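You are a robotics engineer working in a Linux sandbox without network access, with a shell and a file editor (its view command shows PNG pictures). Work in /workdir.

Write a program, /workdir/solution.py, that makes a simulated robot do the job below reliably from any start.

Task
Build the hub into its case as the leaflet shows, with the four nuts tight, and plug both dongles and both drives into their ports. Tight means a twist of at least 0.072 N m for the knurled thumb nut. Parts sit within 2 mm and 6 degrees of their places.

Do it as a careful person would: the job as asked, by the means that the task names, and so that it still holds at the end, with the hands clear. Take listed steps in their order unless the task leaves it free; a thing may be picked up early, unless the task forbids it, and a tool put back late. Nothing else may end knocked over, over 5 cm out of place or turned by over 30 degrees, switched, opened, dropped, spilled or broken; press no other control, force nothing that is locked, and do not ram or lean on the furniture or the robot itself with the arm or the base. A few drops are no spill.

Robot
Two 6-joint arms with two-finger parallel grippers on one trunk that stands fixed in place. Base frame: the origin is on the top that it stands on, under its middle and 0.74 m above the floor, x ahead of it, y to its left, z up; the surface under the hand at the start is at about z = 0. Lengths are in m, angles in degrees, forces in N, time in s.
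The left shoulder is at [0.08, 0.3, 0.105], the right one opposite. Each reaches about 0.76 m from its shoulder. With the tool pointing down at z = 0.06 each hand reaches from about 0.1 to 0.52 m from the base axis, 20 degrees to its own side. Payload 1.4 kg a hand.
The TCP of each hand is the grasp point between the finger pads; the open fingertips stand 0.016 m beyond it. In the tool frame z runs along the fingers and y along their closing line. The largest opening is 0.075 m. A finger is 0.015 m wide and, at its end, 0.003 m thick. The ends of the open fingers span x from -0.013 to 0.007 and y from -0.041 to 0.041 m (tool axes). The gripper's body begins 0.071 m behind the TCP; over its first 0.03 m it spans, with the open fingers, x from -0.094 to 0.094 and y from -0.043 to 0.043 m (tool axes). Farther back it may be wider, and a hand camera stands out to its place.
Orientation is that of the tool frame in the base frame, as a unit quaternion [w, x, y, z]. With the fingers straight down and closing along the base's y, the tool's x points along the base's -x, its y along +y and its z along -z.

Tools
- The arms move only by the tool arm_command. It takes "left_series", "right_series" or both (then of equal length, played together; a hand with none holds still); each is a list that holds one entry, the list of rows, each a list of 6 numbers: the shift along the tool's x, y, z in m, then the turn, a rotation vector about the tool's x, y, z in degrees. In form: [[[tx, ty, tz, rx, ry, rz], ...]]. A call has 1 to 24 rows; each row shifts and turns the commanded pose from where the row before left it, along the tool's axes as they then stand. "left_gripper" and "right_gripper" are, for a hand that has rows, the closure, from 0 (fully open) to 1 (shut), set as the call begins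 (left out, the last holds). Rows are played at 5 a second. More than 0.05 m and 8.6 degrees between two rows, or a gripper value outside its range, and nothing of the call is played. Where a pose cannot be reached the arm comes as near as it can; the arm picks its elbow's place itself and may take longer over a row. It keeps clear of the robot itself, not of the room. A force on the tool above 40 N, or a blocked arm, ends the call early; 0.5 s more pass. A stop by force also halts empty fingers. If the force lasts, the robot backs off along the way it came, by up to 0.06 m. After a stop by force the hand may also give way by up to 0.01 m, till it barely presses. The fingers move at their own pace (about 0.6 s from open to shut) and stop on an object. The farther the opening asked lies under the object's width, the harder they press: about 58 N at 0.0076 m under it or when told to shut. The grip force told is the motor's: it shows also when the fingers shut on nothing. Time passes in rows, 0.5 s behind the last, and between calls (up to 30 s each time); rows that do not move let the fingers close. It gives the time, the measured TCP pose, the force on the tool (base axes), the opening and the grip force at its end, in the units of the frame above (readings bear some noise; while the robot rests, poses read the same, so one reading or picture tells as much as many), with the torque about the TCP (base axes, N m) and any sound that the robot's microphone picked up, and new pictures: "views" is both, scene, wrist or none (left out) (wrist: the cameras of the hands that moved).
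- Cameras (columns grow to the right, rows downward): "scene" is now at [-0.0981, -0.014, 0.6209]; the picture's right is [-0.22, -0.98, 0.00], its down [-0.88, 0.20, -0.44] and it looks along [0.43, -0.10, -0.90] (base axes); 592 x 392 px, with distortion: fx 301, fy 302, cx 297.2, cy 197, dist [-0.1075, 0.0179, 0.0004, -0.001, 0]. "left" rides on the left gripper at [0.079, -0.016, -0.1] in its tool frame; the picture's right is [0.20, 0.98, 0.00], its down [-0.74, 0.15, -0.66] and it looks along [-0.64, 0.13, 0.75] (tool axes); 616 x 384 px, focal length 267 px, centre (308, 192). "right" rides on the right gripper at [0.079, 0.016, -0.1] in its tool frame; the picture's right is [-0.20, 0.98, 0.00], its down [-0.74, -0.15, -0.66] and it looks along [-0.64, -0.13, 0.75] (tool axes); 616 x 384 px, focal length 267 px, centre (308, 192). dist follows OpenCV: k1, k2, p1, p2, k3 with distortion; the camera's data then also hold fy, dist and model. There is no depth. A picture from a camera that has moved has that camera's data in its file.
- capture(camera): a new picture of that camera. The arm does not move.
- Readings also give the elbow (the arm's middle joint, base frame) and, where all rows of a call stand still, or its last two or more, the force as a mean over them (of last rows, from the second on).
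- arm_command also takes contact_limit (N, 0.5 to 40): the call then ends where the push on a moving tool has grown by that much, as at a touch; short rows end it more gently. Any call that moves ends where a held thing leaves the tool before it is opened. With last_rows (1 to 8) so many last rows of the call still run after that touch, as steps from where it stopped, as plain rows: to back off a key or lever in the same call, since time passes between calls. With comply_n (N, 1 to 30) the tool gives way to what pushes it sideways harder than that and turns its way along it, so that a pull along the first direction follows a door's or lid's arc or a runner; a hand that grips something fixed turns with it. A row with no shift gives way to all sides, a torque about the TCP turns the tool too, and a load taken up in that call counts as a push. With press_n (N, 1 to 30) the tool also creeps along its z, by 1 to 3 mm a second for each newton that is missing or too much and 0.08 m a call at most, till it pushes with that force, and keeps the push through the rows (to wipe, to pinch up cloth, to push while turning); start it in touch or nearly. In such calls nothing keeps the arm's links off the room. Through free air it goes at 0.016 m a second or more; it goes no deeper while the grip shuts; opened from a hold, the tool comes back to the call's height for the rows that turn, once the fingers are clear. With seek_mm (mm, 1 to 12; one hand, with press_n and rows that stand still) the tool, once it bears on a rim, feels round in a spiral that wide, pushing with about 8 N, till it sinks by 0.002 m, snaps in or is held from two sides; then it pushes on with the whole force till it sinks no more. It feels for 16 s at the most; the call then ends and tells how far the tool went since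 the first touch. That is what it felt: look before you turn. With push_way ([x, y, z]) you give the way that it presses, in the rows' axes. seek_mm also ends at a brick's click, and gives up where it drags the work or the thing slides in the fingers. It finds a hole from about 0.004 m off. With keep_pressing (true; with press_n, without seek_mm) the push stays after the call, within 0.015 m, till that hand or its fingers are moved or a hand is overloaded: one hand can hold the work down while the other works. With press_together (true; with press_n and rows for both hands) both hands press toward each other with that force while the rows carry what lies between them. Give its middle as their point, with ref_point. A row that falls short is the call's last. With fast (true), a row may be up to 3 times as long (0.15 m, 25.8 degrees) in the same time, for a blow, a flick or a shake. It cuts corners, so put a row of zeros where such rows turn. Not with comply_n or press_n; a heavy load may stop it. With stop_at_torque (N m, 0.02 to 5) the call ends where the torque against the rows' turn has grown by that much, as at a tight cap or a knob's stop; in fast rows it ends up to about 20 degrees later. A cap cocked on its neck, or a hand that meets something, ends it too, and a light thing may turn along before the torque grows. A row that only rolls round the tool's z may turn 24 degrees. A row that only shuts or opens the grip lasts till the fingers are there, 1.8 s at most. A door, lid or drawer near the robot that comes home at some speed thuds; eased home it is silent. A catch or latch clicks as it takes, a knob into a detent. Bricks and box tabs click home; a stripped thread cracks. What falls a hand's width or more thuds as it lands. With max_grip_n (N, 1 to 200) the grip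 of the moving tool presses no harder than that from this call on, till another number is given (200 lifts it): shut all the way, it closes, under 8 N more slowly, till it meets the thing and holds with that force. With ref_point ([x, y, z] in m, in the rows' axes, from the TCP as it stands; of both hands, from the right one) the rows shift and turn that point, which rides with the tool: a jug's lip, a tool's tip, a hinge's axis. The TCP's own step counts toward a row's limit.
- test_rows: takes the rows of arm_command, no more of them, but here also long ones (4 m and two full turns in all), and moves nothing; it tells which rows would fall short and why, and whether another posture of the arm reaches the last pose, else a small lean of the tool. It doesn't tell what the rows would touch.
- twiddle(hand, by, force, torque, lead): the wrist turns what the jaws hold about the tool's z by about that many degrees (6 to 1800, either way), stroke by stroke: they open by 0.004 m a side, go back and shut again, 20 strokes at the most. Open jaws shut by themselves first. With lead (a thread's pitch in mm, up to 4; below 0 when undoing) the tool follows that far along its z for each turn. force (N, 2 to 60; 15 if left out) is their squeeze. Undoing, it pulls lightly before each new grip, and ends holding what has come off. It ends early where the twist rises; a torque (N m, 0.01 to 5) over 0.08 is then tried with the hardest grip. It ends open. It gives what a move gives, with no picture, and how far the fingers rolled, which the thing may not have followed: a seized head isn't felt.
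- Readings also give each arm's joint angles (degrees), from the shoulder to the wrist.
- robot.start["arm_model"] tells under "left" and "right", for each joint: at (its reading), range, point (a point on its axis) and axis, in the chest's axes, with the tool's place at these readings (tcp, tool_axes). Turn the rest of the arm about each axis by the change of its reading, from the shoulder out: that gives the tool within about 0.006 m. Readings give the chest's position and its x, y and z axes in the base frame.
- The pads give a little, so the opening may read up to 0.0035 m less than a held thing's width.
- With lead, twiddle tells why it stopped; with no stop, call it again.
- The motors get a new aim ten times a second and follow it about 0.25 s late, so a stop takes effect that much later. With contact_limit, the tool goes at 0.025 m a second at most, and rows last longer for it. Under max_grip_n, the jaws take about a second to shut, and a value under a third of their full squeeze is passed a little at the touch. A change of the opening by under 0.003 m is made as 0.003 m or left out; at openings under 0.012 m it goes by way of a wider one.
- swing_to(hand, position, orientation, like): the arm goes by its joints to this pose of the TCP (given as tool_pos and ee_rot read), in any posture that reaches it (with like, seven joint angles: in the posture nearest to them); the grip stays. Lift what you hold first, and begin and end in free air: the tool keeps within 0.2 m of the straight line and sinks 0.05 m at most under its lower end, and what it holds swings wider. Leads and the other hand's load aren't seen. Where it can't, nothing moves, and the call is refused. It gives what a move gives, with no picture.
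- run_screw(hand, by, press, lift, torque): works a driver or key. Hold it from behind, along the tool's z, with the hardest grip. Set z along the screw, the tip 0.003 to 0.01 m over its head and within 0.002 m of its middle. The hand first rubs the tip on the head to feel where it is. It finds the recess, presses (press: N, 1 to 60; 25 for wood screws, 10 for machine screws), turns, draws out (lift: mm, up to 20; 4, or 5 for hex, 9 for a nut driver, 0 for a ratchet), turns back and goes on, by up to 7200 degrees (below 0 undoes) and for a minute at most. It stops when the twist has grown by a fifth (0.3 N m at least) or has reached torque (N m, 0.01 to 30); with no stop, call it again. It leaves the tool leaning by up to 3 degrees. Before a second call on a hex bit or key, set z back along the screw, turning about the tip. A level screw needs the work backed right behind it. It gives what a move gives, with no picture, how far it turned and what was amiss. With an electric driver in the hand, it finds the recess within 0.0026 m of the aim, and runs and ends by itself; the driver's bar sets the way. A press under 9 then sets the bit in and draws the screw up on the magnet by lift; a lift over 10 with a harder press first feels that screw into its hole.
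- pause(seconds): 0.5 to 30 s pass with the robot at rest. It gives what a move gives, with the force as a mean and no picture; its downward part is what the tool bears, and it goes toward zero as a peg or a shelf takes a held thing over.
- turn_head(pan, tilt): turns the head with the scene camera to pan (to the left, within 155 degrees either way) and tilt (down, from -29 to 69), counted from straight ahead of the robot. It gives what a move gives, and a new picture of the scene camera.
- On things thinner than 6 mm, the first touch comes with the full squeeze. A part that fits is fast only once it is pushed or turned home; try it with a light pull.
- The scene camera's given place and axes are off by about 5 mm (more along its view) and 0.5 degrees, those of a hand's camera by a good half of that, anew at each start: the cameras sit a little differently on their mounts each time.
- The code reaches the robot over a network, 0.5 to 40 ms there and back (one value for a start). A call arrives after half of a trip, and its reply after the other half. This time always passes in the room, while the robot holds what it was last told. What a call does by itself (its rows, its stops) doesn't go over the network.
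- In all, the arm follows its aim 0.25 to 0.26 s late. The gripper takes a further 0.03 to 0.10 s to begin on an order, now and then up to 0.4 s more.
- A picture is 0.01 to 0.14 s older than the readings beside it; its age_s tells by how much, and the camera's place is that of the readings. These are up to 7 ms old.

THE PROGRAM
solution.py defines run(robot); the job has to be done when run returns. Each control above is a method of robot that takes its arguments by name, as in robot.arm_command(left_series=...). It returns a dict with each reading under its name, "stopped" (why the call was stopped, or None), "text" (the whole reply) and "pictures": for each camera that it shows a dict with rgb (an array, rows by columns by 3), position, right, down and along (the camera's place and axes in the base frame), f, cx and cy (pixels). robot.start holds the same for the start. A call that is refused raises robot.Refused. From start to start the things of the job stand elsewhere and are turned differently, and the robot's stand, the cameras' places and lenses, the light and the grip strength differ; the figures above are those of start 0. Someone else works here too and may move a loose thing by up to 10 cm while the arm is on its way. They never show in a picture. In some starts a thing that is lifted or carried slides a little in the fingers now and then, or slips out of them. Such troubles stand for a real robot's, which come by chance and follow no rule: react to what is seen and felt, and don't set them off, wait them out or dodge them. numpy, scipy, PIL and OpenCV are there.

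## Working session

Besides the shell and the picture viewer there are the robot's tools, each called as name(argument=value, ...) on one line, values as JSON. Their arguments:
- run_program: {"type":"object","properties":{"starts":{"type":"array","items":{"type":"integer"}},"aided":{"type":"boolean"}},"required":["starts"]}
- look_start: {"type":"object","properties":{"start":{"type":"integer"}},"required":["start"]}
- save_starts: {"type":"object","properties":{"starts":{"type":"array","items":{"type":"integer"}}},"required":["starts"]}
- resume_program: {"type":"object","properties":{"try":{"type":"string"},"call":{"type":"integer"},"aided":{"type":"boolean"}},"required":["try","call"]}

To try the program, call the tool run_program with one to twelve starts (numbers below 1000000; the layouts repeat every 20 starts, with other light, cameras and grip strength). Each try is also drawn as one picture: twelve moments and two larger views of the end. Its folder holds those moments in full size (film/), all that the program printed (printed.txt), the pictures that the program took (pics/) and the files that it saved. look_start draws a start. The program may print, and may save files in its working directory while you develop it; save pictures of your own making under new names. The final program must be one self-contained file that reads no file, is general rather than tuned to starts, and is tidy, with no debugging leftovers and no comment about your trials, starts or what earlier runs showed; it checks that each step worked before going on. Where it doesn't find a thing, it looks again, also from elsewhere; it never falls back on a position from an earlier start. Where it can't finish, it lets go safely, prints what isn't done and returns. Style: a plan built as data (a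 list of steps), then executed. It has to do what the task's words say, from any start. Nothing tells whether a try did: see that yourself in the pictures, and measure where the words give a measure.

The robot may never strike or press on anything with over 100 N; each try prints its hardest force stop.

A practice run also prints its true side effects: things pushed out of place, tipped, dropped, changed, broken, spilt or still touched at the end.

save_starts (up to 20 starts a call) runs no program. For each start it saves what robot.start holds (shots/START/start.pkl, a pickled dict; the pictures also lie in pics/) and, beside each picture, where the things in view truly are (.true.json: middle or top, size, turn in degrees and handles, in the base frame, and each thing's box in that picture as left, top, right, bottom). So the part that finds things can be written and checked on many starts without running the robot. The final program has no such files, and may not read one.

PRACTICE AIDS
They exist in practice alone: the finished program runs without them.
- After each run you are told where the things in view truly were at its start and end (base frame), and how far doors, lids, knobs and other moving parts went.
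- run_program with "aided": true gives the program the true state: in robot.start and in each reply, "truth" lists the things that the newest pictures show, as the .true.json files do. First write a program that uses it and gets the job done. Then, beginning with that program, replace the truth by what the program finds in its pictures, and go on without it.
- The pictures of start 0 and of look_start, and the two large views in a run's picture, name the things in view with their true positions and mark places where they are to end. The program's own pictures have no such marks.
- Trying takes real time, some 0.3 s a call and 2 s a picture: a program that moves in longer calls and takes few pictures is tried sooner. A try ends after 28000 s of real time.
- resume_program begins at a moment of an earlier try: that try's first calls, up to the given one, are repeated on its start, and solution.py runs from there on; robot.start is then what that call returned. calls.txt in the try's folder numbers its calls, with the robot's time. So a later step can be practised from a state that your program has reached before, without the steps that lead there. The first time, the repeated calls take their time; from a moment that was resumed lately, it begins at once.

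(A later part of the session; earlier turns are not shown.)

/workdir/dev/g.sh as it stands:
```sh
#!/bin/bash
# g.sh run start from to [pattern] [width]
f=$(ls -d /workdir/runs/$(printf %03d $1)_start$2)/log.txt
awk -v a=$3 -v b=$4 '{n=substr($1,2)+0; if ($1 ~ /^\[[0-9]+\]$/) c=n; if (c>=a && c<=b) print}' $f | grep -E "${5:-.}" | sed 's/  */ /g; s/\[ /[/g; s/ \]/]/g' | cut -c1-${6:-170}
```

run_program(starts=[26,35,29,34,37,21,24,25,28,38,32,33], aided=true)

```text
start 26: the program ran to its end; ended at 5808 s after 2474 calls; force stops 1, the hardest at 40 N; side effects: none; picture: runs/036_start26/film.png
truly, at the start (base frame, m): soldered hub middle [0.371, 0.18, 0.028], turned -90.0 degrees; case cover middle [0.371, -0.09, 0.026], turned -90.0 degrees; knurled thumb nut middle [0.489, 0.065, 0.015], turned 50.0 degrees; knurled thumb nut middle [0.41, 0.129, 0.015], turned -80.0 degrees; knurled thumb nut middle [0.503, 0.11, 0.015], turned 29.0 degrees; short dongle middle [0.449, 0.155, 0.023], turned -90.0 degrees; long drive middle [0.437, -0.11, 0.023], turned -90.0 degrees; short dongle middle [0.449, -0.065, 0.023], turned -90.0 degrees; long drive middle [0.437, 0.2, 0.023], turned -90.0 degrees; yellow towel middle [0.361, 0.431, 0.022], its own corners [[0.413, 0.542, 0.007], [0.317, 0.53, 0.001], [0.3, 0.473, 0.009], [0.439, 0.339, 0.001]], 20% lying open; teal t-shirt middle [0.318, -0.529, 0.046], its own corners (two of the hem, then the upper outer ends) [[0.219, -0.486, 0.002], [0.251, -0.505, 0.001], [0.221, -0.569, 0.03], [0.221, -0.554, 0.004]], the middle of its top edge [0.376, -0.55, 0.078], 12% lying open; case bottom middle [0.361, 0.045, 0.043], turned -90.0 degrees; case kit board middle [0.371, 0.045, 0.015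], turned -90.0 degrees; hub case leaflet middle [0.65, 0.035, 0.133], turned -90.0 degrees
truly, at the end (base frame, m): soldered hub middle [0.297, 0.101, 0.028], turned -139.0 degrees; case cover middle [0.297, 0.101, 0.039], turned -138.0 degrees; long spacer middle [0.299, 0.134, 0.031], turned -93.0 degrees; long spacer middle [0.294, 0.068, 0.031], turned -109.0 degrees; long spacer middle [0.264, 0.103, 0.031], turned 64.0 degrees; long spacer middle [0.33, 0.099, 0.031], turned -84.0 degrees; knurled thumb nut middle [0.295, 0.068, 0.045], turned -85.0 degrees; knurled thumb nut middle [0.33, 0.099, 0.045], turned 36.0 degrees; knurled thumb nut middle [0.264, 0.103, 0.045], turned -122.0 degrees; knurled thumb nut middle [0.299, 0.134, 0.045], turned -130.0 degrees; short dongle middle [0.315, 0.132, 0.028], turned 129.0 degrees; long drive middle [0.339, 0.123, 0.028], turned 133.0 degrees; short dongle middle [0.279, 0.07, 0.028], turned -49.0 degrees; long drive middle [0.255, 0.079, 0.028], turned -47.0 degrees; teal t-shirt middle [0.318, -0.529, 0.046], its own corners (two of the hem, then the upper outer ends) [[0.219, -0.486, 0.002], [0.251, -0.505, 0.001], [0.221, -0.569, 0.03], [0.221, -0.554, 0.004]], the middle of its top edge [0.376, -0.55, 0.078], 12% lying open; yellow towel middle [0.361, 0.431, 0.022], its own corners [[0.413, 0.542, 0.007], [0.317, 0.53, 0.001], [0.3, 0.473, 0.009], [0.439, 0.339, 0.001]], 20% lying open
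[1515] RETRY the blue drive is not to be found
[1772] RETRY the blue drive is not to be found
[2006] RETRY the blue drive is not to be found
[2256] RETRY the blue drive is not to be found
[2469] RETRY the blue drive is not to be found
[2474] ENDED the blue drive is not to be found
[1163] STEP 17 plug_in blue drive [-11.85 -65.5   12.45]

start 35: the program ran to its end; ended at 2548 s after 1342 calls; force stops 0; side effects: none; picture: runs/036_start35/film.png
truly, at the start (base frame, m): soldered hub middle [0.371, 0.13, 0.028], turned -90.0 degrees; case cover middle [0.371, -0.14, 0.026], turned -90.0 degrees; knurled thumb nut middle [0.402, 0.197, 0.015], turned -92.0 degrees; knurled thumb nut middle [0.442, -0.081, 0.015], turned -90.0 degrees; short dongle middle [0.449, 0.105, 0.023], turned -90.0 degrees; long drive middle [0.437, -0.16, 0.023], turned -90.0 degrees; short dongle middle [0.449, -0.115, 0.023], turned -90.0 degrees; long drive middle [0.437, 0.15, 0.023], turned -90.0 degrees; yellow towel middle [0.361, 0.381, 0.022], its own corners [[0.413, 0.492, 0.007], [0.317, 0.48, 0.001], [0.3, 0.423, 0.009], [0.439, 0.289, 0.001]], 20% lying open; teal t-shirt middle [0.318, -0.579, 0.046], its own corners (two of the hem, then the upper outer ends) [[0.219, -0.536, 0.002], [0.251, -0.555, 0.001], [0.221, -0.619, 0.03], [0.221, -0.604, 0.004]], the middle of its top edge [0.376, -0.6, 0.078], 12% lying open; case bottom middle [0.361, -0.005, 0.043], turned -90.0 degrees; case kit board middle [0.371, -0.005, 0.015], turned -90.0 degrees; hub case leaflet middle [0.642, 0.01, 0.133], turned -92.0 degrees
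truly, at the end (base frame, m): soldered hub middle [0.361, -0.006, 0.044], turned -90.0 degrees; case cover middle [0.361, -0.006, 0.055], turned -90.0 degrees; long spacer middle [0.338, -0.029, 0.047], turned -67.0 degrees; short spacer middle [0.338, 0.017, 0.036], turned 160.0 degrees; long spacer middle [0.338, 0.017, 0.047], turned -21.0 degrees; short spacer middle [0.384, 0.017, 0.036], turned -112.0 degrees; long spacer middle [0.384, -0.029, 0.047], turned -111.0 degrees; long spacer middle [0.384, 0.018, 0.047], turned 68.0 degrees; knurled thumb nut middle [0.384, -0.029, 0.061], turned -66.0 degrees; knurled thumb nut middle [0.338, 0.017, 0.061], turned -55.0 degrees; knurled thumb nut middle [0.338, -0.029, 0.061], turned -82.0 degrees; knurled thumb nut middle [0.384, 0.018, 0.061], turned -26.0 degrees; short dongle middle [0.349, 0.028, 0.044], turned -180.0 degrees; long drive middle [0.373, 0.04, 0.044], turned -180.0 degrees; short dongle middle [0.373, -0.04, 0.044], turned 0.0 degrees; long drive middle [0.35, -0.052, 0.044], turned 1.0 degrees
[196] RETRY the short spacer has slipped out of the fingers
[247] RETRY the left arm did not get through
[248] RETRY the left arm did not get through
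[413] RETRY the long spacer sits badly in the jaws
[460] RETRY the long spacer has slipped out of the fingers
[1199] RETRY the dongle sits badly in the jaws
[1298] STEP 17 plug_in blue drive [-11.85 -65.5   12.45]

start 29: the program ran to its end; ended at 2407 s after 1266 calls; force stops 0; side effects: none; picture: runs/036_start29/film.png
truly, at the start (base frame, m): soldered hub middle [0.371, 0.08, 0.028], turned -90.0 degrees; case cover middle [0.371, -0.19, 0.026], turned -90.0 degrees; knurled thumb nut middle [0.407, 0.187, 0.005], turned -136.0 degrees; knurled thumb nut middle [0.364, 0.176, 0.006], turned -151.0 degrees; knurled thumb nut middle [0.46, -0.253, 0.015], turned 3.0 degrees; knurled thumb nut middle [0.504, -0.081, 0.015], turned -164.0 degrees; short dongle middle [0.449, 0.055, 0.023], turned -90.0 degrees; long drive middle [0.437, -0.21, 0.023], turned -90.0 degrees; short dongle middle [0.449, -0.165, 0.023], turned -90.0 degrees; long drive middle [0.437, 0.1, 0.023], turned -90.0 degrees; yellow towel middle [0.361, 0.331, 0.022], its own corners [[0.413, 0.442, 0.007], [0.317, 0.43, 0.001], [0.3, 0.373, 0.009], [0.439, 0.239, 0.001]], 20% lying open; case bottom middle [0.361, -0.055, 0.043], turned -90.0 degrees; case kit board middle [0.371, -0.055, 0.015], turned -90.0 degrees; teal t-shirt middle [0.318, -0.629, 0.046], its own corners (two of the hem, then the upper outer ends) [[0.219, -0.586, 0.002], [0.251, -0.605, 0.001], [0.221, -0.669, 0.03], [0.221, -0.654, 0.004]], the middle of its top edge [0.376, -0.65, 0.078], 12% lying open; hub case leaflet middle [0.644, -0.034, 0.133], turned -89.0 degrees
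truly, at the end (base frame, m): soldered hub middle [0.36, -0.054, 0.044], turned -90.0 degrees; case cover middle [0.36, -0.053, 0.055], turned -90.0 degrees; long spacer middle [0.337, -0.03, 0.047], turned 159.0 degrees; short spacer middle [0.383, -0.03, 0.036], turned -36.0 degrees; long spacer middle [0.383, -0.03, 0.047], turned 109.0 degrees; short spacer middle [0.337, -0.03, 0.036], turned -25.0 degrees; long spacer middle [0.337, -0.077, 0.047], turned -19.0 degrees; long spacer middle [0.383, -0.077, 0.047], turned 126.0 degrees; knurled thumb nut middle [0.383, -0.03, 0.061], turned 104.0 degrees; knurled thumb nut middle [0.383, -0.077, 0.061], turned 113.0 degrees; knurled thumb nut middle [0.337, -0.077, 0.061], turned 83.0 degrees; knurled thumb nut middle [0.337, -0.03, 0.061], turned 34.0 degrees; short dongle middle [0.348, -0.02, 0.044], turned 180.0 degrees; long drive middle [0.372, -0.008, 0.044], turned 180.0 degrees; short dongle middle [0.372, -0.088, 0.044], turned 0.0 degrees; long drive middle [0.349, -0.1, 0.044], turned 0.0 degrees
[244] RETRY the hub sits badly in the jaws
[1214] RETRY the blue drive sits badly in the jaws
[1200] STEP 17 plug_in blue drive [-11.85 -65.5   12.45]

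start 34: the program ran to its end; ended at 2212 s after 1172 calls; force stops 0; side effects: none; picture: runs/036_start34/film.png
truly, at the start (base frame, m): soldered hub middle [0.371, 0.13, 0.028], turned -90.0 degrees; case cover middle [0.371, -0.14, 0.026], turned -90.0 degrees; knurled thumb nut middle [0.501, -0.167, 0.015], turned 68.0 degrees; knurled thumb nut middle [0.373, 0.188, 0.015], turned -108.0 degrees; short dongle middle [0.449, 0.105, 0.023], turned -90.0 degrees; long drive middle [0.437, -0.16, 0.023], turned -90.0 degrees; short dongle middle [0.449, -0.115, 0.023], turned -90.0 degrees; long drive middle [0.437, 0.15, 0.023], turned -90.0 degrees; yellow towel middle [0.361, 0.381, 0.022], its own corners [[0.413, 0.492, 0.007], [0.317, 0.48, 0.001], [0.3, 0.423, 0.009], [0.439, 0.289, 0.001]], 20% lying open; teal t-shirt middle [0.318, -0.579, 0.046], its own corners (two of the hem, then the upper outer ends) [[0.219, -0.536, 0.002], [0.251, -0.555, 0.001], [0.221, -0.619, 0.03], [0.221, -0.604, 0.004]], the middle of its top edge [0.376, -0.6, 0.078], 12% lying open; case bottom middle [0.361, -0.005, 0.043], turned -90.0 degrees; hub case leaflet middle [0.645, -0.106, 0.133], turned -91.0 degrees; case kit board middle [0.371, -0.005, 0.015], turned -90.0 degrees
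truly, at the end (base frame, m): soldered hub middle [0.361, -0.006, 0.044], turned -90.0 degrees; case cover middle [0.361, -0.006, 0.055], turned -90.0 degrees; short spacer middle [0.384, 0.017, 0.036], turned 21.0 degrees; long spacer middle [0.337, 0.017, 0.047], turned 73.0 degrees; long spacer middle [0.384, 0.017, 0.047], turned -112.0 degrees; short spacer middle [0.337, 0.017, 0.036], turned -25.0 degrees; long spacer middle [0.337, -0.029, 0.047], turned -110.0 degrees; knurled thumb nut middle [0.384, -0.029, 0.061], turned -74.0 degrees; knurled thumb nut middle [0.337, 0.017, 0.061], turned -124.0 degrees; knurled thumb nut middle [0.384, 0.017, 0.061], turned 113.0 degrees; knurled thumb nut middle [0.337, -0.029, 0.061], turned -55.0 degrees; short dongle middle [0.349, 0.028, 0.044], turned 180.0 degrees; long drive middle [0.373, 0.04, 0.044], turned 180.0 degrees; short dongle middle [0.373, -0.04, 0.044], turned 0.0 degrees; long drive middle [0.349, -0.052, 0.044], turned 1.0 degrees; teal t-shirt middle [0.318, -0.579, 0.046], its own corners (two of the hem, then the upper outer ends) [[0.219, -0.536, 0.002], [0.251, -0.555, 0.001], [0.221, -0.619, 0.03], [0.221, -0.604, 0.004]], the middle of its top edge [0.376, -0.6, 0.078], 12% lying open
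[229] RETRY the left arm did not get through
[230] RETRY the left arm did not get through
[1125] STEP 17 plug_in blue drive [-11.85 -65.5   12.45]

start 37: the program ran to its end; ended at 2346 s after 1242 calls; force stops 0; side effects: none; picture: runs/036_start37/film.png
truly, at the start (base frame, m): soldered hub middle [0.271, 0.18, 0.028], turned -90.0 degrees; case cover middle [0.271, -0.09, 0.026], turned -90.0 degrees; knurled thumb nut middle [0.321, -0.158, 0.015], turned 174.0 degrees; knurled thumb nut middle [0.399, 0.208, 0.015], turned -152.0 degrees; knurled thumb nut middle [0.418, -0.003, 0.015], turned 164.0 degrees; knurled thumb nut middle [0.279, 0.117, 0.015], turned -86.0 degrees; short dongle middle [0.349, 0.155, 0.023], turned -90.0 degrees; long drive middle [0.337, -0.11, 0.023], turned -90.0 degrees; short dongle middle [0.349, -0.065, 0.023], turned -90.0 degrees; long drive middle [0.337, 0.2, 0.023], turned -90.0 degrees; yellow towel middle [0.261, 0.431, 0.022], its own corners [[0.313, 0.542, 0.007], [0.217, 0.53, 0.001], [0.2, 0.473, 0.009], [0.339, 0.339, 0.001]], 20% lying open; hub case leaflet middle [0.543, 0.1, 0.133], turned -89.0 degrees; teal t-shirt middle [0.218, -0.529, 0.046], its own corners (two of the hem, then the upper outer ends) [[0.119, -0.486, 0.002], [0.151, -0.505, 0.001], [0.121, -0.569, 0.03], [0.121, -0.554, 0.004]], the middle of its top edge [0.276, -0.55, 0.078], 12% lying open; case bottom middle [0.261, 0.045, 0.043], turned -90.0 degrees; case kit board middle [0.271, 0.045, 0.015], turned -90.0 degrees
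truly, at the end (base frame, m): soldered hub middle [0.261, 0.047, 0.044], turned -91.0 degrees; case cover middle [0.261, 0.046, 0.055], turned -90.0 degrees; short spacer middle [0.238, 0.023, 0.036], turned -82.0 degrees; long spacer middle [0.238, 0.023, 0.047], turned -97.0 degrees; long spacer middle [0.284, 0.024, 0.047], turned -105.0 degrees; knurled thumb nut middle [0.284, 0.023, 0.061], turned -98.0 degrees; knurled thumb nut middle [0.237, 0.07, 0.061], turned 167.0 degrees; knurled thumb nut middle [0.284, 0.07, 0.061], turned -109.0 degrees; knurled thumb nut middle [0.237, 0.023, 0.061], turned -60.0 degrees; short dongle middle [0.249, 0.081, 0.044], turned 179.0 degrees; long drive middle [0.273, 0.092, 0.044], turned 179.0 degrees; short dongle middle [0.273, 0.013, 0.044], turned -1.0 degrees; long drive middle [0.249, 0.001, 0.044], turned 1.0 degrees; teal t-shirt middle [0.218, -0.529, 0.046], its own corners (two of the hem, then the upper outer ends) [[0.119, -0.486, 0.002], [0.151, -0.505, 0.001], [0.121, -0.569, 0.03], [0.121, -0.554, 0.004]], the middle of its top edge [0.276, -0.55, 0.078], 12% lying open; yellow towel middle [0.261, 0.431, 0.022], its own corners [[0.313, 0.542, 0.007], [0.217, 0.53, 0.001], [0.2, 0.473, 0.009], [0.339, 0.339, 0.001]], 20% lying open
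[198] RETRY the left arm did not get through
[202] RETRY the left arm did not get through
[369] RETRY the left arm did not get through
[1167] STEP 17 plug_in blue drive [-11.85 -65.5   12.45]

start 21: the program ran to its end; ended at 2203 s after 1200 calls; force stops 0; side effects: none; picture: runs/036_start21/film.png
truly, at the start (base frame, m): soldered hub middle [0.371, 0.23, 0.028], turned -90.0 degrees; case cover middle [0.371, -0.04, 0.026], turned -90.0 degrees; knurled thumb nut middle [0.405, -0.131, 0.006], turned 0.0 degrees; knurled thumb nut middle [0.348, 0.01, 0.015], turned 174.0 degrees; knurled thumb nut middle [0.328, 0.192, 0.015], turned -82.0 degrees; short dongle middle [0.449, 0.205, 0.023], turned -90.0 degrees; long drive middle [0.437, -0.06, 0.023], turned -90.0 degrees; short dongle middle [0.449, -0.015, 0.023], turned -90.0 degrees; long drive middle [0.437, 0.25, 0.023], turned -90.0 degrees; yellow towel middle [0.361, 0.481, 0.022], its own corners [[0.413, 0.592, 0.007], [0.317, 0.58, 0.001], [0.3, 0.523, 0.009], [0.439, 0.389, 0.001]], 20% lying open; teal t-shirt middle [0.318, -0.479, 0.046], its own corners (two of the hem, then the upper outer ends) [[0.219, -0.436, 0.002], [0.251, -0.455, 0.001], [0.221, -0.519, 0.03], [0.221, -0.504, 0.004]], the middle of its top edge [0.376, -0.5, 0.078], 12% lying open; case bottom middle [0.361, 0.095, 0.043], turned -90.0 degrees; case kit board middle [0.371, 0.095, 0.015], turned -90.0 degrees; hub case leaflet middle [0.645, 0.082, 0.133], turned -91.0 degrees
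truly, at the end (base frame, m): soldered hub middle [0.361, 0.094, 0.044], turned -90.0 degrees; case cover middle [0.361, 0.094, 0.055], turned -90.0 degrees; long spacer middle [0.337, 0.071, 0.047], turned -68.0 degrees; short spacer middle [0.337, 0.071, 0.036], turned -135.0 degrees; knurled thumb nut middle [0.384, 0.071, 0.061], turned -126.0 degrees; knurled thumb nut middle [0.384, 0.118, 0.061], turned -109.0 degrees; knurled thumb nut middle [0.337, 0.118, 0.061], turned -146.0 degrees; knurled thumb nut middle [0.337, 0.071, 0.061], turned -78.0 degrees; short dongle middle [0.349, 0.128, 0.044], turned -180.0 degrees; long drive middle [0.372, 0.14, 0.044], turned 180.0 degrees; short dongle middle [0.373, 0.061, 0.044], turned 0.0 degrees; long drive middle [0.349, 0.048, 0.045], turned 0.0 degrees; teal t-shirt middle [0.318, -0.479, 0.046], its own corners (two of the hem, then the upper outer ends) [[0.219, -0.436, 0.002], [0.251, -0.455, 0.001], [0.221, -0.519, 0.03], [0.221, -0.504, 0.004]], the middle of its top edge [0.376, -0.5, 0.078], 12% lying open; yellow towel middle [0.361, 0.481, 0.022], its own corners [[0.413, 0.592, 0.007], [0.317, 0.58, 0.001], [0.3, 0.523, 0.009], [0.439, 0.389, 0.001]], 20% lying open; case bottom middle [0.361, 0.094, 0.043], turned -90.0 degrees; case kit board middle [0.371, 0.095, 0.015], turned -90.0 degrees
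[853] RETRY the nut sits badly in the jaws
[1134] STEP 17 plug_in blue drive [-11.85 -65.5   12.45]

start 24: the program ran to its end; ended at 2238 s after 1203 calls; force stops 0; side effects: none; picture: runs/036_start24/film.png
truly, at the start (base frame, m): soldered hub middle [0.371, 0.18, 0.028], turned -90.0 degrees; case cover middle [0.371, -0.09, 0.026], turned -90.0 degrees; knurled thumb nut middle [0.49, 0.249, 0.015], turned -107.0 degrees; knurled thumb nut middle [0.34, 0.253, 0.015], turned -151.0 degrees; short dongle middle [0.449, 0.155, 0.023], turned -90.0 degrees; long drive middle [0.437, -0.11, 0.023], turned -90.0 degrees; short dongle middle [0.449, -0.065, 0.023], turned -90.0 degrees; long drive middle [0.437, 0.2, 0.023], turned -90.0 degrees; yellow towel middle [0.361, 0.431, 0.022], its own corners [[0.413, 0.542, 0.007], [0.317, 0.53, 0.001], [0.3, 0.473, 0.009], [0.439, 0.339, 0.001]], 20% lying open; teal t-shirt middle [0.318, -0.529, 0.046], its own corners (two of the hem, then the upper outer ends) [[0.219, -0.486, 0.002], [0.251, -0.505, 0.001], [0.221, -0.569, 0.03], [0.221, -0.554, 0.004]], the middle of its top edge [0.376, -0.55, 0.078], 12% lying open; case bottom middle [0.361, 0.045, 0.043], turned -90.0 degrees; case kit board middle [0.371, 0.045, 0.015], turned -90.0 degrees; hub case leaflet middle [0.635, 0.068, 0.133], turned -89.0 degrees
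truly, at the end (base frame, m): soldered hub middle [0.361, 0.045, 0.044], turned -90.0 degrees; case cover middle [0.361, 0.046, 0.055], turned -91.0 degrees; long spacer middle [0.384, 0.069, 0.047], turned -34.0 degrees; long spacer middle [0.338, 0.022, 0.047], turned -128.0 degrees; knurled thumb nut middle [0.337, 0.022, 0.061], turned -147.0 degrees; short dongle middle [0.349, 0.079, 0.044], turned 180.0 degrees; long drive middle [0.373, 0.091, 0.044], turned 180.0 degrees; short dongle middle [0.373, 0.012, 0.044], turned 0.0 degrees; long drive middle [0.349, 0.0, 0.044], turned 0.0 degrees; teal t-shirt middle [0.318, -0.529, 0.046], its own corners (two of the hem, then the upper outer ends) [[0.219, -0.486, 0.002], [0.251, -0.505, 0.001], [0.221, -0.569, 0.03], [0.221, -0.554, 0.004]], the middle of its top edge [0.376, -0.55, 0.078], 12% lying open; yellow towel middle [0.361, 0.431, 0.022], its own corners [[0.413, 0.542, 0.007], [0.317, 0.53, 0.001], [0.3, 0.473, 0.009], [0.439, 0.339, 0.001]], 20% lying open
[856] RETRY the nut is not where it was
[1137] STEP 17 plug_in blue drive [-11.85 -65.5   12.45]

start 25: the program ran to its end; ended at 418 s after 160 calls; force stops 0; side effects: none; picture: runs/036_start25/film.png
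truly, at the start (base frame, m): soldered hub middle [0.321, 0.18, 0.028], turned -90.0 degrees; case cover middle [0.321, -0.09, 0.026], turned -90.0 degrees; knurled thumb nut middle [0.412, -0.196, 0.005], turned -113.0 degrees; knurled thumb nut middle [0.318, -0.131, 0.015], turned -63.0 degrees; knurled thumb nut middle [0.286, -0.047, 0.015], turned 37.0 degrees; knurled thumb nut middle [0.28, -0.079, 0.015], turned 51.0 degrees; short dongle middle [0.399, 0.155, 0.023], turned -90.0 degrees; long drive middle [0.387, -0.11, 0.023], turned -90.0 degrees; short dongle middle [0.399, -0.065, 0.023], turned -90.0 degrees; long drive middle [0.387, 0.2, 0.023], turned -90.0 degrees; yellow towel middle [0.311, 0.431, 0.022], its own corners [[0.363, 0.542, 0.007], [0.267, 0.53, 0.001], [0.25, 0.473, 0.009], [0.389, 0.339, 0.001]], 20% lying open; teal t-shirt middle [0.268, -0.529, 0.046], its own corners (two of the hem, then the upper outer ends) [[0.169, -0.486, 0.002], [0.201, -0.505, 0.001], [0.171, -0.569, 0.03], [0.171, -0.554, 0.004]], the middle of its top edge [0.326, -0.55, 0.078], 12% lying open; case bottom middle [0.311, 0.045, 0.043], turned -90.0 degrees; case kit board middle [0.321, 0.045, 0.015], turned -90.0 degrees; hub case leaflet middle [0.591, 0.047, 0.133], turned -91.0 degrees
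truly, at the end (base frame, m): soldered hub middle [0.321, 0.18, 0.028], turned -90.0 degrees; case cover middle [0.321, -0.09, 0.026], turned -90.0 degrees; short spacer middle [0.202, 0.173, 0.013], turned 147.0 degrees; long spacer middle [0.174, 0.213, 0.016], turned 131.0 degrees; short spacer middle [0.206, -0.06, 0.019], turned -90.0 degrees; long spacer middle [0.135, 0.01, 0.006], turned -110.0 degrees; short spacer middle [0.206, -0.096, 0.019], turned -90.0 degrees; long spacer middle [0.133, -0.126, 0.006], turned 103.0 degrees; knurled thumb nut middle [0.318, -0.131, 0.015], turned -63.0 degrees; knurled thumb nut middle [0.286, -0.047, 0.015], turned 37.0 degrees; knurled thumb nut middle [0.28, -0.079, 0.015], turned 51.0 degrees; short dongle middle [0.399, 0.155, 0.023], turned -90.0 degrees; long drive middle [0.387, -0.11, 0.023], turned -90.0 degrees; short dongle middle [0.399, -0.065, 0.023], turned -90.0 degrees; long drive middle [0.387, 0.2, 0.023], turned -90.0 degrees; teal t-shirt middle [0.268, -0.529, 0.046], its own corners (two of the hem, then the upper outer ends) [[0.169, -0.486, 0.002], [0.201, -0.505, 0.001], [0.171, -0.569, 0.03], [0.171, -0.554, 0.004]], the middle of its top edge [0.326, -0.55, 0.078], 12% lying open
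While clearing the hands: the left arm did not get through.
[153] RETRY the left arm did not get through
[154] RETRY the left arm did not get through
[155] RETRY the left arm did not get through
[156] RETRY the left arm did not get through
[157] RETRY the left arm did not get through
[160] ENDED the left arm did not get through
[141] STEP 1 stack short spacer [-23.4  23.4   4. ]

start 28: the program ran to its end; ended at 871 s after 370 calls; force stops 2, the hardest at 43 N; side effects: hc low0 is still touched; picture: runs/036_start28/film.png
truly, at the start (base frame, m): soldered hub middle [0.321, 0.23, 0.028], turned -90.0 degrees; case cover middle [0.321, -0.04, 0.026], turned -90.0 degrees; knurled thumb nut middle [0.441, -0.118, 0.015], turned 109.0 degrees; knurled thumb nut middle [0.293, 0.271, 0.015], turned 70.0 degrees; knurled thumb nut middle [0.349, 0.147, 0.015], turned -77.0 degrees; knurled thumb nut middle [0.437, 0.273, 0.015], turned -2.0 degrees; short dongle middle [0.399, 0.205, 0.023], turned -90.0 degrees; long drive middle [0.387, -0.06, 0.023], turned -90.0 degrees; short dongle middle [0.399, -0.015, 0.023], turned -90.0 degrees; long drive middle [0.387, 0.25, 0.023], turned -90.0 degrees; yellow towel middle [0.311, 0.481, 0.022], its own corners [[0.363, 0.592, 0.007], [0.267, 0.58, 0.001], [0.25, 0.523, 0.009], [0.389, 0.389, 0.001]], 20% lying open; teal t-shirt middle [0.268, -0.479, 0.046], its own corners (two of the hem, then the upper outer ends) [[0.169, -0.436, 0.002], [0.201, -0.455, 0.001], [0.171, -0.519, 0.03], [0.171, -0.504, 0.004]], the middle of its top edge [0.326, -0.5, 0.078], 12% lying open; case bottom middle [0.311, 0.095, 0.043], turned -90.0 degrees; case kit board middle [0.321, 0.095, 0.015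], turned -90.0 degrees; hub case leaflet middle [0.589, 0.106, 0.133], turned -91.0 degrees
truly, at the end (base frame, m): soldered hub middle [0.361, 0.173, 0.028], turned -90.0 degrees; case cover middle [0.361, -0.097, 0.026], turned -90.0 degrees; short spacer middle [0.252, 0.466, 0.173], turned -117.0 degrees; short spacer middle [0.323, 0.015, 0.036], turned 143.0 degrees; short spacer middle [0.323, 0.061, 0.036], turned 45.0 degrees; short spacer middle [0.297, -0.125, 0.013], turned 22.0 degrees; knurled thumb nut middle [0.477, -0.175, 0.015], turned 109.0 degrees; knurled thumb nut middle [0.386, 0.09, 0.015], turned -77.0 degrees; knurled thumb nut middle [0.473, 0.216, 0.015], turned -1.0 degrees; short dongle middle [0.435, 0.148, 0.023], turned -90.0 degrees; long drive middle [0.423, -0.117, 0.023], turned -90.0 degrees; short dongle middle [0.435, -0.072, 0.023], turned -90.0 degrees; long drive middle [0.423, 0.193, 0.023], turned -90.0 degrees; teal t-shirt middle [0.268, -0.479, 0.046], its own corners (two of the hem, then the upper outer ends) [[0.169, -0.436, 0.002], [0.201, -0.455, 0.001], [0.171, -0.519, 0.03], [0.171, -0.504, 0.004]], the middle of its top edge [0.326, -0.5, 0.078], 12% lying open; yellow towel middle [0.311, 0.481, 0.022], its own corners [[0.363, 0.592, 0.007], [0.267, 0.58, 0.001], [0.25, 0.523, 0.009], [0.389, 0.389, 0.001]], 20% lying open
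While clearing the hands: the left arm did not get through.
[287] RETRY the left arm did not get through
[288] RETRY the left arm did not get through
[299] RETRY the left arm did not get through
[363] RETRY the short spacer does not go in
[365] RETRY the left arm did not get through
[370] ENDED the left arm did not get through
[266] STEP 2 stack short spacer [ 23.4 -23.4   4. ]

start 38: the program ran to its end; ended at 2217 s after 1169 calls; force stops 0; side effects: none; picture: runs/036_start38/film.png
truly, at the start (base frame, m): soldered hub middle [0.371, 0.13, 0.028], turned -90.0 degrees; case cover middle [0.371, -0.14, 0.026], turned -90.0 degrees; knurled thumb nut middle [0.368, 0.21, 0.015], turned -85.0 degrees; knurled thumb nut middle [0.433, -0.212, 0.015], turned 46.0 degrees; short dongle middle [0.449, 0.105, 0.023], turned -90.0 degrees; long drive middle [0.437, -0.16, 0.023], turned -90.0 degrees; short dongle middle [0.449, -0.115, 0.023], turned -90.0 degrees; long drive middle [0.437, 0.15, 0.023], turned -90.0 degrees; yellow towel middle [0.361, 0.381, 0.022], its own corners [[0.413, 0.492, 0.007], [0.317, 0.48, 0.001], [0.3, 0.423, 0.009], [0.439, 0.289, 0.001]], 20% lying open; teal t-shirt middle [0.318, -0.579, 0.046], its own corners (two of the hem, then the upper outer ends) [[0.219, -0.536, 0.002], [0.251, -0.555, 0.001], [0.221, -0.619, 0.03], [0.221, -0.604, 0.004]], the middle of its top edge [0.376, -0.6, 0.078], 12% lying open; case bottom middle [0.361, -0.005, 0.043], turned -90.0 degrees; case kit board middle [0.371, -0.005, 0.015], turned -90.0 degrees; hub case leaflet middle [0.642, -0.04, 0.133], turned -90.0 degrees
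truly, at the end (base frame, m): soldered hub middle [0.36, -0.004, 0.044], turned -90.0 degrees; case cover middle [0.361, -0.005, 0.055], turned -90.0 degrees; long spacer middle [0.384, 0.019, 0.047], turned -104.0 degrees; short spacer middle [0.384, 0.019, 0.036], turned 61.0 degrees; short spacer middle [0.337, 0.019, 0.036], turned -31.0 degrees; long spacer middle [0.337, 0.019, 0.047], turned -102.0 degrees; knurled thumb nut middle [0.337, 0.019, 0.061], turned -84.0 degrees; knurled thumb nut middle [0.337, -0.027, 0.061], turned 126.0 degrees; knurled thumb nut middle [0.384, 0.019, 0.061], turned 98.0 degrees; knurled thumb nut middle [0.384, -0.027, 0.061], turned 147.0 degrees; short dongle middle [0.349, 0.029, 0.044], turned 180.0 degrees; long drive middle [0.373, 0.041, 0.044], turned 180.0 degrees; short dongle middle [0.373, -0.038, 0.044], turned 0.0 degrees; long drive middle [0.349, -0.05, 0.044], turned 0.0 degrees; teal t-shirt middle [0.318, -0.579, 0.046], its own corners (two of the hem, then the upper outer ends) [[0.219, -0.536, 0.002], [0.251, -0.555, 0.001], [0.221, -0.619, 0.03], [0.221, -0.604, 0.004]], the middle of its top edge [0.376, -0.6, 0.078], 12% lying open; yellow towel middle [0.361, 0.381, 0.022], its own corners [[0.413, 0.492, 0.007], [0.317, 0.48, 0.001], [0.3, 0.423, 0.009], [0.439, 0.289, 0.001]], 20% lying open
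[170] RETRY the short spacer has slipped out of the fingers
[1123] STEP 17 plug_in blue drive [-11.85 -65.5   12.45]

start 32: the program ran to its end; ended at 2196 s after 1238 calls; force stops 0; side effects: hc blue is still touched; picture: runs/036_start32/film.png
truly, at the start (base frame, m): soldered hub middle [0.271, 0.18, 0.028], turned -90.0 degrees; case cover middle [0.271, -0.09, 0.026], turned -90.0 degrees; knurled thumb nut middle [0.231, 0.127, 0.015], turned 30.0 degrees; knurled thumb nut middle [0.392, 0.033, 0.015], turned -53.0 degrees; knurled thumb nut middle [0.266, -0.018, 0.015], turned 177.0 degrees; knurled thumb nut middle [0.228, -0.004, 0.015], turned -177.0 degrees; short dongle middle [0.349, 0.155, 0.023], turned -90.0 degrees; long drive middle [0.337, -0.11, 0.023], turned -90.0 degrees; short dongle middle [0.349, -0.065, 0.023], turned -90.0 degrees; long drive middle [0.337, 0.2, 0.023], turned -90.0 degrees; yellow towel middle [0.261, 0.431, 0.022], its own corners [[0.313, 0.542, 0.007], [0.217, 0.53, 0.001], [0.2, 0.473, 0.009], [0.339, 0.339, 0.001]], 20% lying open; hub case leaflet middle [0.543, 0.069, 0.133], turned -91.0 degrees; teal t-shirt middle [0.218, -0.529, 0.046], its own corners (two of the hem, then the upper outer ends) [[0.119, -0.486, 0.002], [0.151, -0.505, 0.001], [0.121, -0.569, 0.03], [0.121, -0.554, 0.004]], the middle of its top edge [0.276, -0.55, 0.078], 12% lying open; case bottom middle [0.261, 0.045, 0.043], turned -90.0 degrees; case kit board middle [0.271, 0.045, 0.015], turned -90.0 degrees
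truly, at the end (base frame, m): soldered hub middle [0.262, 0.044, 0.044], turned -90.0 degrees; case cover middle [0.262, 0.043, 0.055], turned -90.0 degrees; short spacer middle [0.238, 0.021, 0.036], turned -79.0 degrees; long spacer middle [0.285, 0.067, 0.047], turned 150.0 degrees; short spacer middle [0.239, 0.067, 0.036], turned -162.0 degrees; long spacer middle [0.239, 0.02, 0.047], turned 163.0 degrees; long spacer middle [0.238, 0.067, 0.047], turned -90.0 degrees; knurled thumb nut middle [0.238, 0.021, 0.061], turned 39.0 degrees; knurled thumb nut middle [0.238, 0.067, 0.061], turned -143.0 degrees; knurled thumb nut middle [0.285, 0.067, 0.061], turned -134.0 degrees; short dongle middle [0.25, 0.077, 0.044], turned 180.0 degrees; long drive middle [0.274, 0.089, 0.044], turned 180.0 degrees; short dongle middle [0.274, 0.01, 0.044], turned 0.0 degrees; long drive middle [0.098, -0.028, 0.133], turned -90.0 degrees; yellow towel middle [0.261, 0.431, 0.022], its own corners [[0.313, 0.542, 0.007], [0.217, 0.53, 0.001], [0.2, 0.473, 0.009], [0.339, 0.339, 0.001]], 20% lying open; case bottom middle [0.262, 0.044, 0.043], turned -90.0 degrees
While clearing the hands: there is no way for the hand.
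While clearing the hands: there is no way for the hand.
[1222] RETRY there is no way for the hand
[1225] RETRY there is no way for the hand
[1228] RETRY there is no way for the hand
[1231] RETRY there is no way for the hand
[1234] RETRY there is no way for the hand
[1238] ENDED there is no way for the hand
[1185] STEP 17 plug_in blue drive [-11.85 -65.5   12.45]

start 33: the program ran to its end; ended at 3066 s after 1626 calls; force stops 0; side effects: none; picture: runs/036_start33/film.png
truly, at the start (base frame, m): soldered hub middle [0.371, 0.03, 0.028], turned -90.0 degrees; case cover middle [0.371, -0.24, 0.026], turned -90.0 degrees; knurled thumb nut middle [0.439, -0.163, 0.015], turned 142.0 degrees; knurled thumb nut middle [0.463, 0.15, 0.006], turned 149.0 degrees; short dongle middle [0.449, 0.005, 0.023], turned -90.0 degrees; long drive middle [0.437, -0.26, 0.023], turned -90.0 degrees; short dongle middle [0.449, -0.215, 0.023], turned -90.0 degrees; long drive middle [0.437, 0.05, 0.023], turned -90.0 degrees; yellow towel middle [0.361, 0.281, 0.022], its own corners [[0.413, 0.392, 0.007], [0.317, 0.38, 0.001], [0.3, 0.323, 0.009], [0.439, 0.189, 0.001]], 20% lying open; case bottom middle [0.361, -0.105, 0.043], turned -90.0 degrees; case kit board middle [0.371, -0.105, 0.015], turned -90.0 degrees; hub case leaflet middle [0.638, -0.082, 0.133], turned -90.0 degrees; teal t-shirt middle [0.318, -0.679, 0.046], its own corners (two of the hem, then the upper outer ends) [[0.219, -0.636, 0.002], [0.251, -0.655, 0.001], [0.221, -0.719, 0.03], [0.221, -0.704, 0.004]], the middle of its top edge [0.376, -0.7, 0.078], 12% lying open; blue test lead middle [0.393, 0.72, 0.002]
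truly, at the end (base frame, m): soldered hub middle [0.359, -0.085, 0.044], turned -91.0 degrees; case cover middle [0.359, -0.085, 0.055], turned -91.0 degrees; long spacer middle [0.335, -0.108, 0.047], turned 44.0 degrees; short spacer middle [0.382, -0.062, 0.036], turned -109.0 degrees; long spacer middle [0.381, -0.109, 0.047], turned -46.0 degrees; short spacer middle [0.336, -0.062, 0.036], turned 65.0 degrees; long spacer middle [0.335, -0.062, 0.047], turned -157.0 degrees; long spacer middle [0.382, -0.062, 0.047], turned 144.0 degrees; knurled thumb nut middle [0.336, -0.062, 0.061], turned -158.0 degrees; knurled thumb nut middle [0.382, -0.109, 0.061], turned 22.0 degrees; knurled thumb nut middle [0.382, -0.063, 0.061], turned -58.0 degrees; knurled thumb nut middle [0.335, -0.109, 0.061], turned -133.0 degrees; short dongle middle [0.347, -0.051, 0.044], turned 179.0 degrees; long drive middle [0.371, -0.04, 0.044], turned 179.0 degrees; short dongle middle [0.37, -0.119, 0.044], turned -1.0 degrees; long drive middle [0.346, -0.131, 0.044], turned -1.0 degrees
[139] RETRY the right arm did not get through
[179] RETRY the right arm did not get through
[342] RETRY the long spacer has slipped out of the fingers
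[868] RETRY the jaws did not close on the nut
[1567] RETRY the blue drive does not go in
[1265] STEP 17 plug_in blue drive [-11.85 -65.5   12.45]
```

```bash
cd /workdir; dev/g.sh 36 25 105 160 . 230 | grep -v "stops so far" | head -60
```

```text
[107] look left note 35 placed share 0.86 n 403 [0.11 -0.35 -0.18 0.08 -0.04 -0.] [0. 0. 0. 0. 0. 0.]
[109] look left note 36 placed share 0.86 n 399 [0.03 0.11 0.12 -0. -0.07 0.01] [0. 0. 0. 0. 0. 0.]
[109] identify nut [-2.9 -177.14 14.75] | 0 0.84 0.90 [-2.94 -175.75 14.75] 0 | 90 0.74 0.42 [-2.14 -174.38 16.2] -31
[111] look left note 37 placed share 0.88 n 454 [-0.35 0.13 -0.42 0.07 -0.02 0.04] [0. 0. 0. 0. 0. 0.]
[116] look right note 38 placed share 0.66 n 353 [-0.26 0.65 0.15 0.14 0.09 -0.06] [0. 0. 0. 0. 0. 0.]
[118] look right note 39 placed share 0.54 n 639 [0.23 0.31 0.06 0.07 0.08 -0.19] [0.15 0.55 0. 0. 0. 0.16]
[118] identify nut [90.18 -240.12 4.55] | 180 0.79 0.69 [90.69 -241.29 4.55] 0 | 0 0.67 0.66 [88.88 -242.48 4.55] 0
[118] MISSING []
[118] CHECKPOINT 0
[118] STEP 0 stack short spacer [-23.4 -23.4 4.]
[118] pick short spacer left [-115. 141. 19.] lean 0.0 yaw,tilt [15. 10.] -> [-33.4 -23.4 35.5] [-90. 10.] merit -1.7
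[123] look left note 40 placed share 0.75 n 399 [0.08 -0.07 0.31 0.01 -0.07 0.44] [-0.44 0.08 0. 0. 0. -0.2]
[123] locate short spacer note 41 share 0.93 n 42 [-114.59 140.98 19.] [0.41 -0.02 0. 0. 0. 0.]
[126] grip 6.3 7.2 5.6
[128] look left note 42 placed share 0.67 n 425 [-0.05 1.65 -0.12 0.47 0.06 0.23] [-0.55 0.05 0. 0. 0. 0.06]
[128] load note 43 share 0.48 n 30 [-0.53 -0.03 12.65] [0.76 0.18 0.01 -0.01 0.04 0.]
[130] grip 2.5 6.3 40.7
[133] look left note 44 placed share 0.9 n 430 [0.17 -0.19 -0.58 0.09 0.1 -0.04] [0.14 -0.11 0. 0. 0. 0.03]
[133] load note 45 share 0.48 n 22 [-0.57 -0.02 12.62] [0.03 0.01 0.04 -0.03 0.11 0.]
[135] approached [-0.26 0.32 -1.8] trim [-1.22 -0.37 -0.87]
[135] peck 0.0 0.0
[136] pecked [-0.22 0.02 8.19] [0.5 -0. 0.5]
[137] down [-0.64 0.35 -1.61] [-1.1 -0.2 1.2]
[138] grip 14.3 14.4 0.0
[141] look left note 46 placed share 0.88 n 417 [-0.02 -0.25 -0.48 0.07 0.08 0.01] [0.19 -0.14 0. 0. 0. 0.02]
[141] locate short spacer note 47 share 0.9 n 27 [-33.4 -23.61 36.17] [-0.2 -0.06 0.67 0. 0. 0.]
[141] confirm 0.9 27 [-0.2 -0.06 0.67]
[141] CHECKPOINT 1
[141] STEP 1 stack short spacer [-23.4 23.4 4.]
[141] pick short spacer left [-115. 105. 19.] lean 0.0 yaw,tilt [-45. 5.] -> [-33.4 23.4 35.5] [75. 5.] merit -2.58
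[144] look left note 48 placed share 0.84 n 535 [0.68 -0.03 -0.58 0.05 -0.02 -0.07] [0. 0. 0. 0. 0. 0.]
[144] locate short spacer note 49 share 0.92 n 33 [-114.5 105.02 19.] [0.5 0.02 0. 0. 0. 0.]
[151] ! arm_command stopped in row 1 (left hand): the held thing left the tool; the commanded pose is now the measured one ['stopped in row 1 (left hand): the held thing left the tool; the commanded pose is now the measured one']
[151] TROUBLE in grip : the left arm did not get through
[151] RETRY the left arm did not get through
[152] ! arm_command stopped in row 2 (left hand): the held thing left the tool; the commanded pose is now the measured one ['stopped in row 2 (left hand): the held thing left the tool; the commanded pose is now the measured one']
[152] TROUBLE in clear_hands : the left arm did not get through
[152] RETRY the left arm did not get through
[153] ! arm_command stopped in row 2 (left hand): the held thing left the tool; the commanded pose is now the measured one ['stopped in row 2 (left hand): the held thing left the tool; the commanded pose is now the measured one']
[153] TROUBLE in clear_hands : the left arm did not get through
[153] RETRY the left arm did not get through
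[154] ! arm_command stopped in row 2 (left hand): the held thing left the tool; the commanded pose is now the measured one ['stopped in row 2 (left hand): the held thing left the tool; the commanded pose is now the measured one']
[154] TROUBLE in clear_hands : the left arm did not get through
[154] RETRY the left arm did not get through
[155] ! arm_command stopped in row 2 (left hand): the held thing left the tool; the commanded pose is now the measured one ['stopped in row 2 (left hand): the held thing left the tool; the commanded pose is now the measured one']
[155] TROUBLE in clear_hands : the left arm did not get through
[155] RETRY the left arm did not get through
[156] ! arm_command stopped in row 2 (left hand): the held thing left the tool; the commanded pose is now the measured one ['stopped in row 2 (left hand): the held thing left the tool; the commanded pose is now the measured one']
[156] TROUBLE in clear_hands : the left arm did not get through
[156] RETRY the left arm did not get through
[157] ! arm_command stopped in row 2 (left hand): the held thing left the tool; the commanded pose is now the measured one ['stopped in row 2 (left hand): the held thing left the tool; the commanded pose is now the measured one']
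[157] TROUBLE in clear_hands : the left arm did not get through
[157] RETRY the left arm did not get through
[158] ! arm_command stopped in row 2 (left hand): the held thing left the tool; the commanded pose is now the measured one ['stopped in row 2 (left hand): the held thing left the tool; the commanded pose is now the measured one']
[158] TROUBLE in clear_hands : the left arm did not get through
[160] ENDED the left arm did not get through
[160] cpu 99.03
```

```bash
cd /workdir && grep -h "^\[.*   ! " runs/036_start*/log.txt | grep -v "heard" | sed 's/  */ /g' | cut -c1-260 | awk '{k=$0; gsub(/[-0-9.]+/,"N",k); if (c[k]++<2) print}' | head -30; cat dev/where.py dev/calls.py
```

```text
[151] ! arm_command stopped in row 1 (left hand): the held thing left the tool; the commanded pose is now the measured one ['stopped in row 1 (left hand): the held thing left the tool; the commanded pose is now the measured one']
[152] ! arm_command stopped in row 2 (left hand): the held thing left the tool; the commanded pose is now the measured one ['stopped in row 2 (left hand): the held thing left the tool; the commanded pose is now the measured one']
[1210] ! arm_command stopped in row 23 (left hand): the force on the tool passed its limit at 40 N (the readings are from after the stop); the commanded pose is now the measured one ['stops so far: 1, the hardest at 40 N', 'stopped in row 23 (left hand): the f
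[1211] ! arm_command None ['stops so far: 1, the hardest at 40 N']
[1212] ! arm_command None ['stops so far: 1, the hardest at 40 N']
[2066] ! arm_command None ['left hand out of reach, approached as far as the arm can: row 14 (row 14: joint 4 at its end (1 is at the shoulder); short by 0.007 m and 3.0 degrees)', 'stops so far: 1, the hardest at 40 N']
[365] ! arm_command stopped in row 4 (left hand): the force on the tool passed its limit at 40 N (the readings are from after the stop); the commanded pose is now the measured one ['stops so far: 1, the hardest at 40 N', 'stopped in row 4 (left hand): the forc
[367] ! arm_command stopped in row 2 (left hand): the force on the tool passed its limit at 43 N (the readings are from after the stop); the commanded pose is now the measured one ['stops so far: 2, the hardest at 43 N', 'stopped in row 2 (left hand): the forc
[139] ! arm_command stopped in row 1 (right hand): the held thing left the tool; the commanded pose is now the measured one ['stopped in row 1 (right hand): the held thing left the tool; the commanded pose is now the measured one']
[179] ! arm_command stopped in row 1 (right hand): the held thing left the tool; the commanded pose is now the measured one ['stopped in row 1 (right hand): the held thing left the tool; the commanded pose is now the measured one']
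[351] ! arm_command None ["right hand out of reach, approached as far as the arm can: row 12 (row 12: the arm would meet the robot's body; short by 0.001 m and 4.0 degrees)"]
[202] ! arm_command None ["left hand out of reach, approached as far as the arm can: row 5 (row 5: the arm would meet the robot's body; short by 0.005 m and 6.0 degrees)"]
[368] ! arm_command None ["left hand out of reach, approached as far as the arm can: row 21 (row 21: the arm would meet the robot's body; short by 0.012 m and 0.0 degrees)"]
"""where.py run start regex [from to]: where matching things truly are, whenever that changes (world frame)"""
import sys,pickle,re,numpy as np
run,start,pat=sys.argv[1:4]
a,b=(int(x) for x in (sys.argv[4:6] or (0,99999)))
log,notes=pickle.load(open('/workdir/runs/%03d_start%s/rec.pkl'%(int(run),start),'rb'))
B=next(t['centre'] for n,k,r in log for t in r.get('truth') or [] if 'board' in t['name'])
seen=[];n=0
for i,(_,k,r) in enumerate(log):
    for t in r.get('truth') or []:
        if re.search(pat,t['name']) and 'centre' in t:
            c=np.round(1000*(np.array(t['centre'])-np.array(B)*(1,1,0))).astype(int)
            if not any(nm==t['name'] and np.abs(c-o).max()<=2 for nm,o in seen):
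                seen.append((t['name'],c))
                if a<=i<=b and n<40: print(i,t['name'],c,'tilt',t.get('tilt'),'yaw',t.get('yaw')); n+=1
"""calls.py run start side from to: readings at each call"""
import sys,pickle,numpy as np
np.set_printoptions(precision=1,suppress=True,linewidth=200)
run,start,side,a,b=sys.argv[1:6]
log,notes=pickle.load(open('/workdir/runs/%03d_start%s/rec.pkl'%(int(run),start),'rb'))
for i in range(int(a),int(b)+1):
    n,k,r=log[i]
    if 'clock' not in r: print(i,n); continue
    rows=k.get(side+'_series')
    print(i,n,'rows',len(rows[0]) if rows else '-','g',k.get(side+'_gripper') and round(75*(1-k[side+'_gripper']),1),'t %.1f'%r['clock'],1000*np.array(r[side+'_tool_pos']),'F',np.array(r[side+'_wrist_force']),'w',round(1000*r[side+'_grip_width'],1),r[side+'_finger_force'],r.get('heard',''))
```

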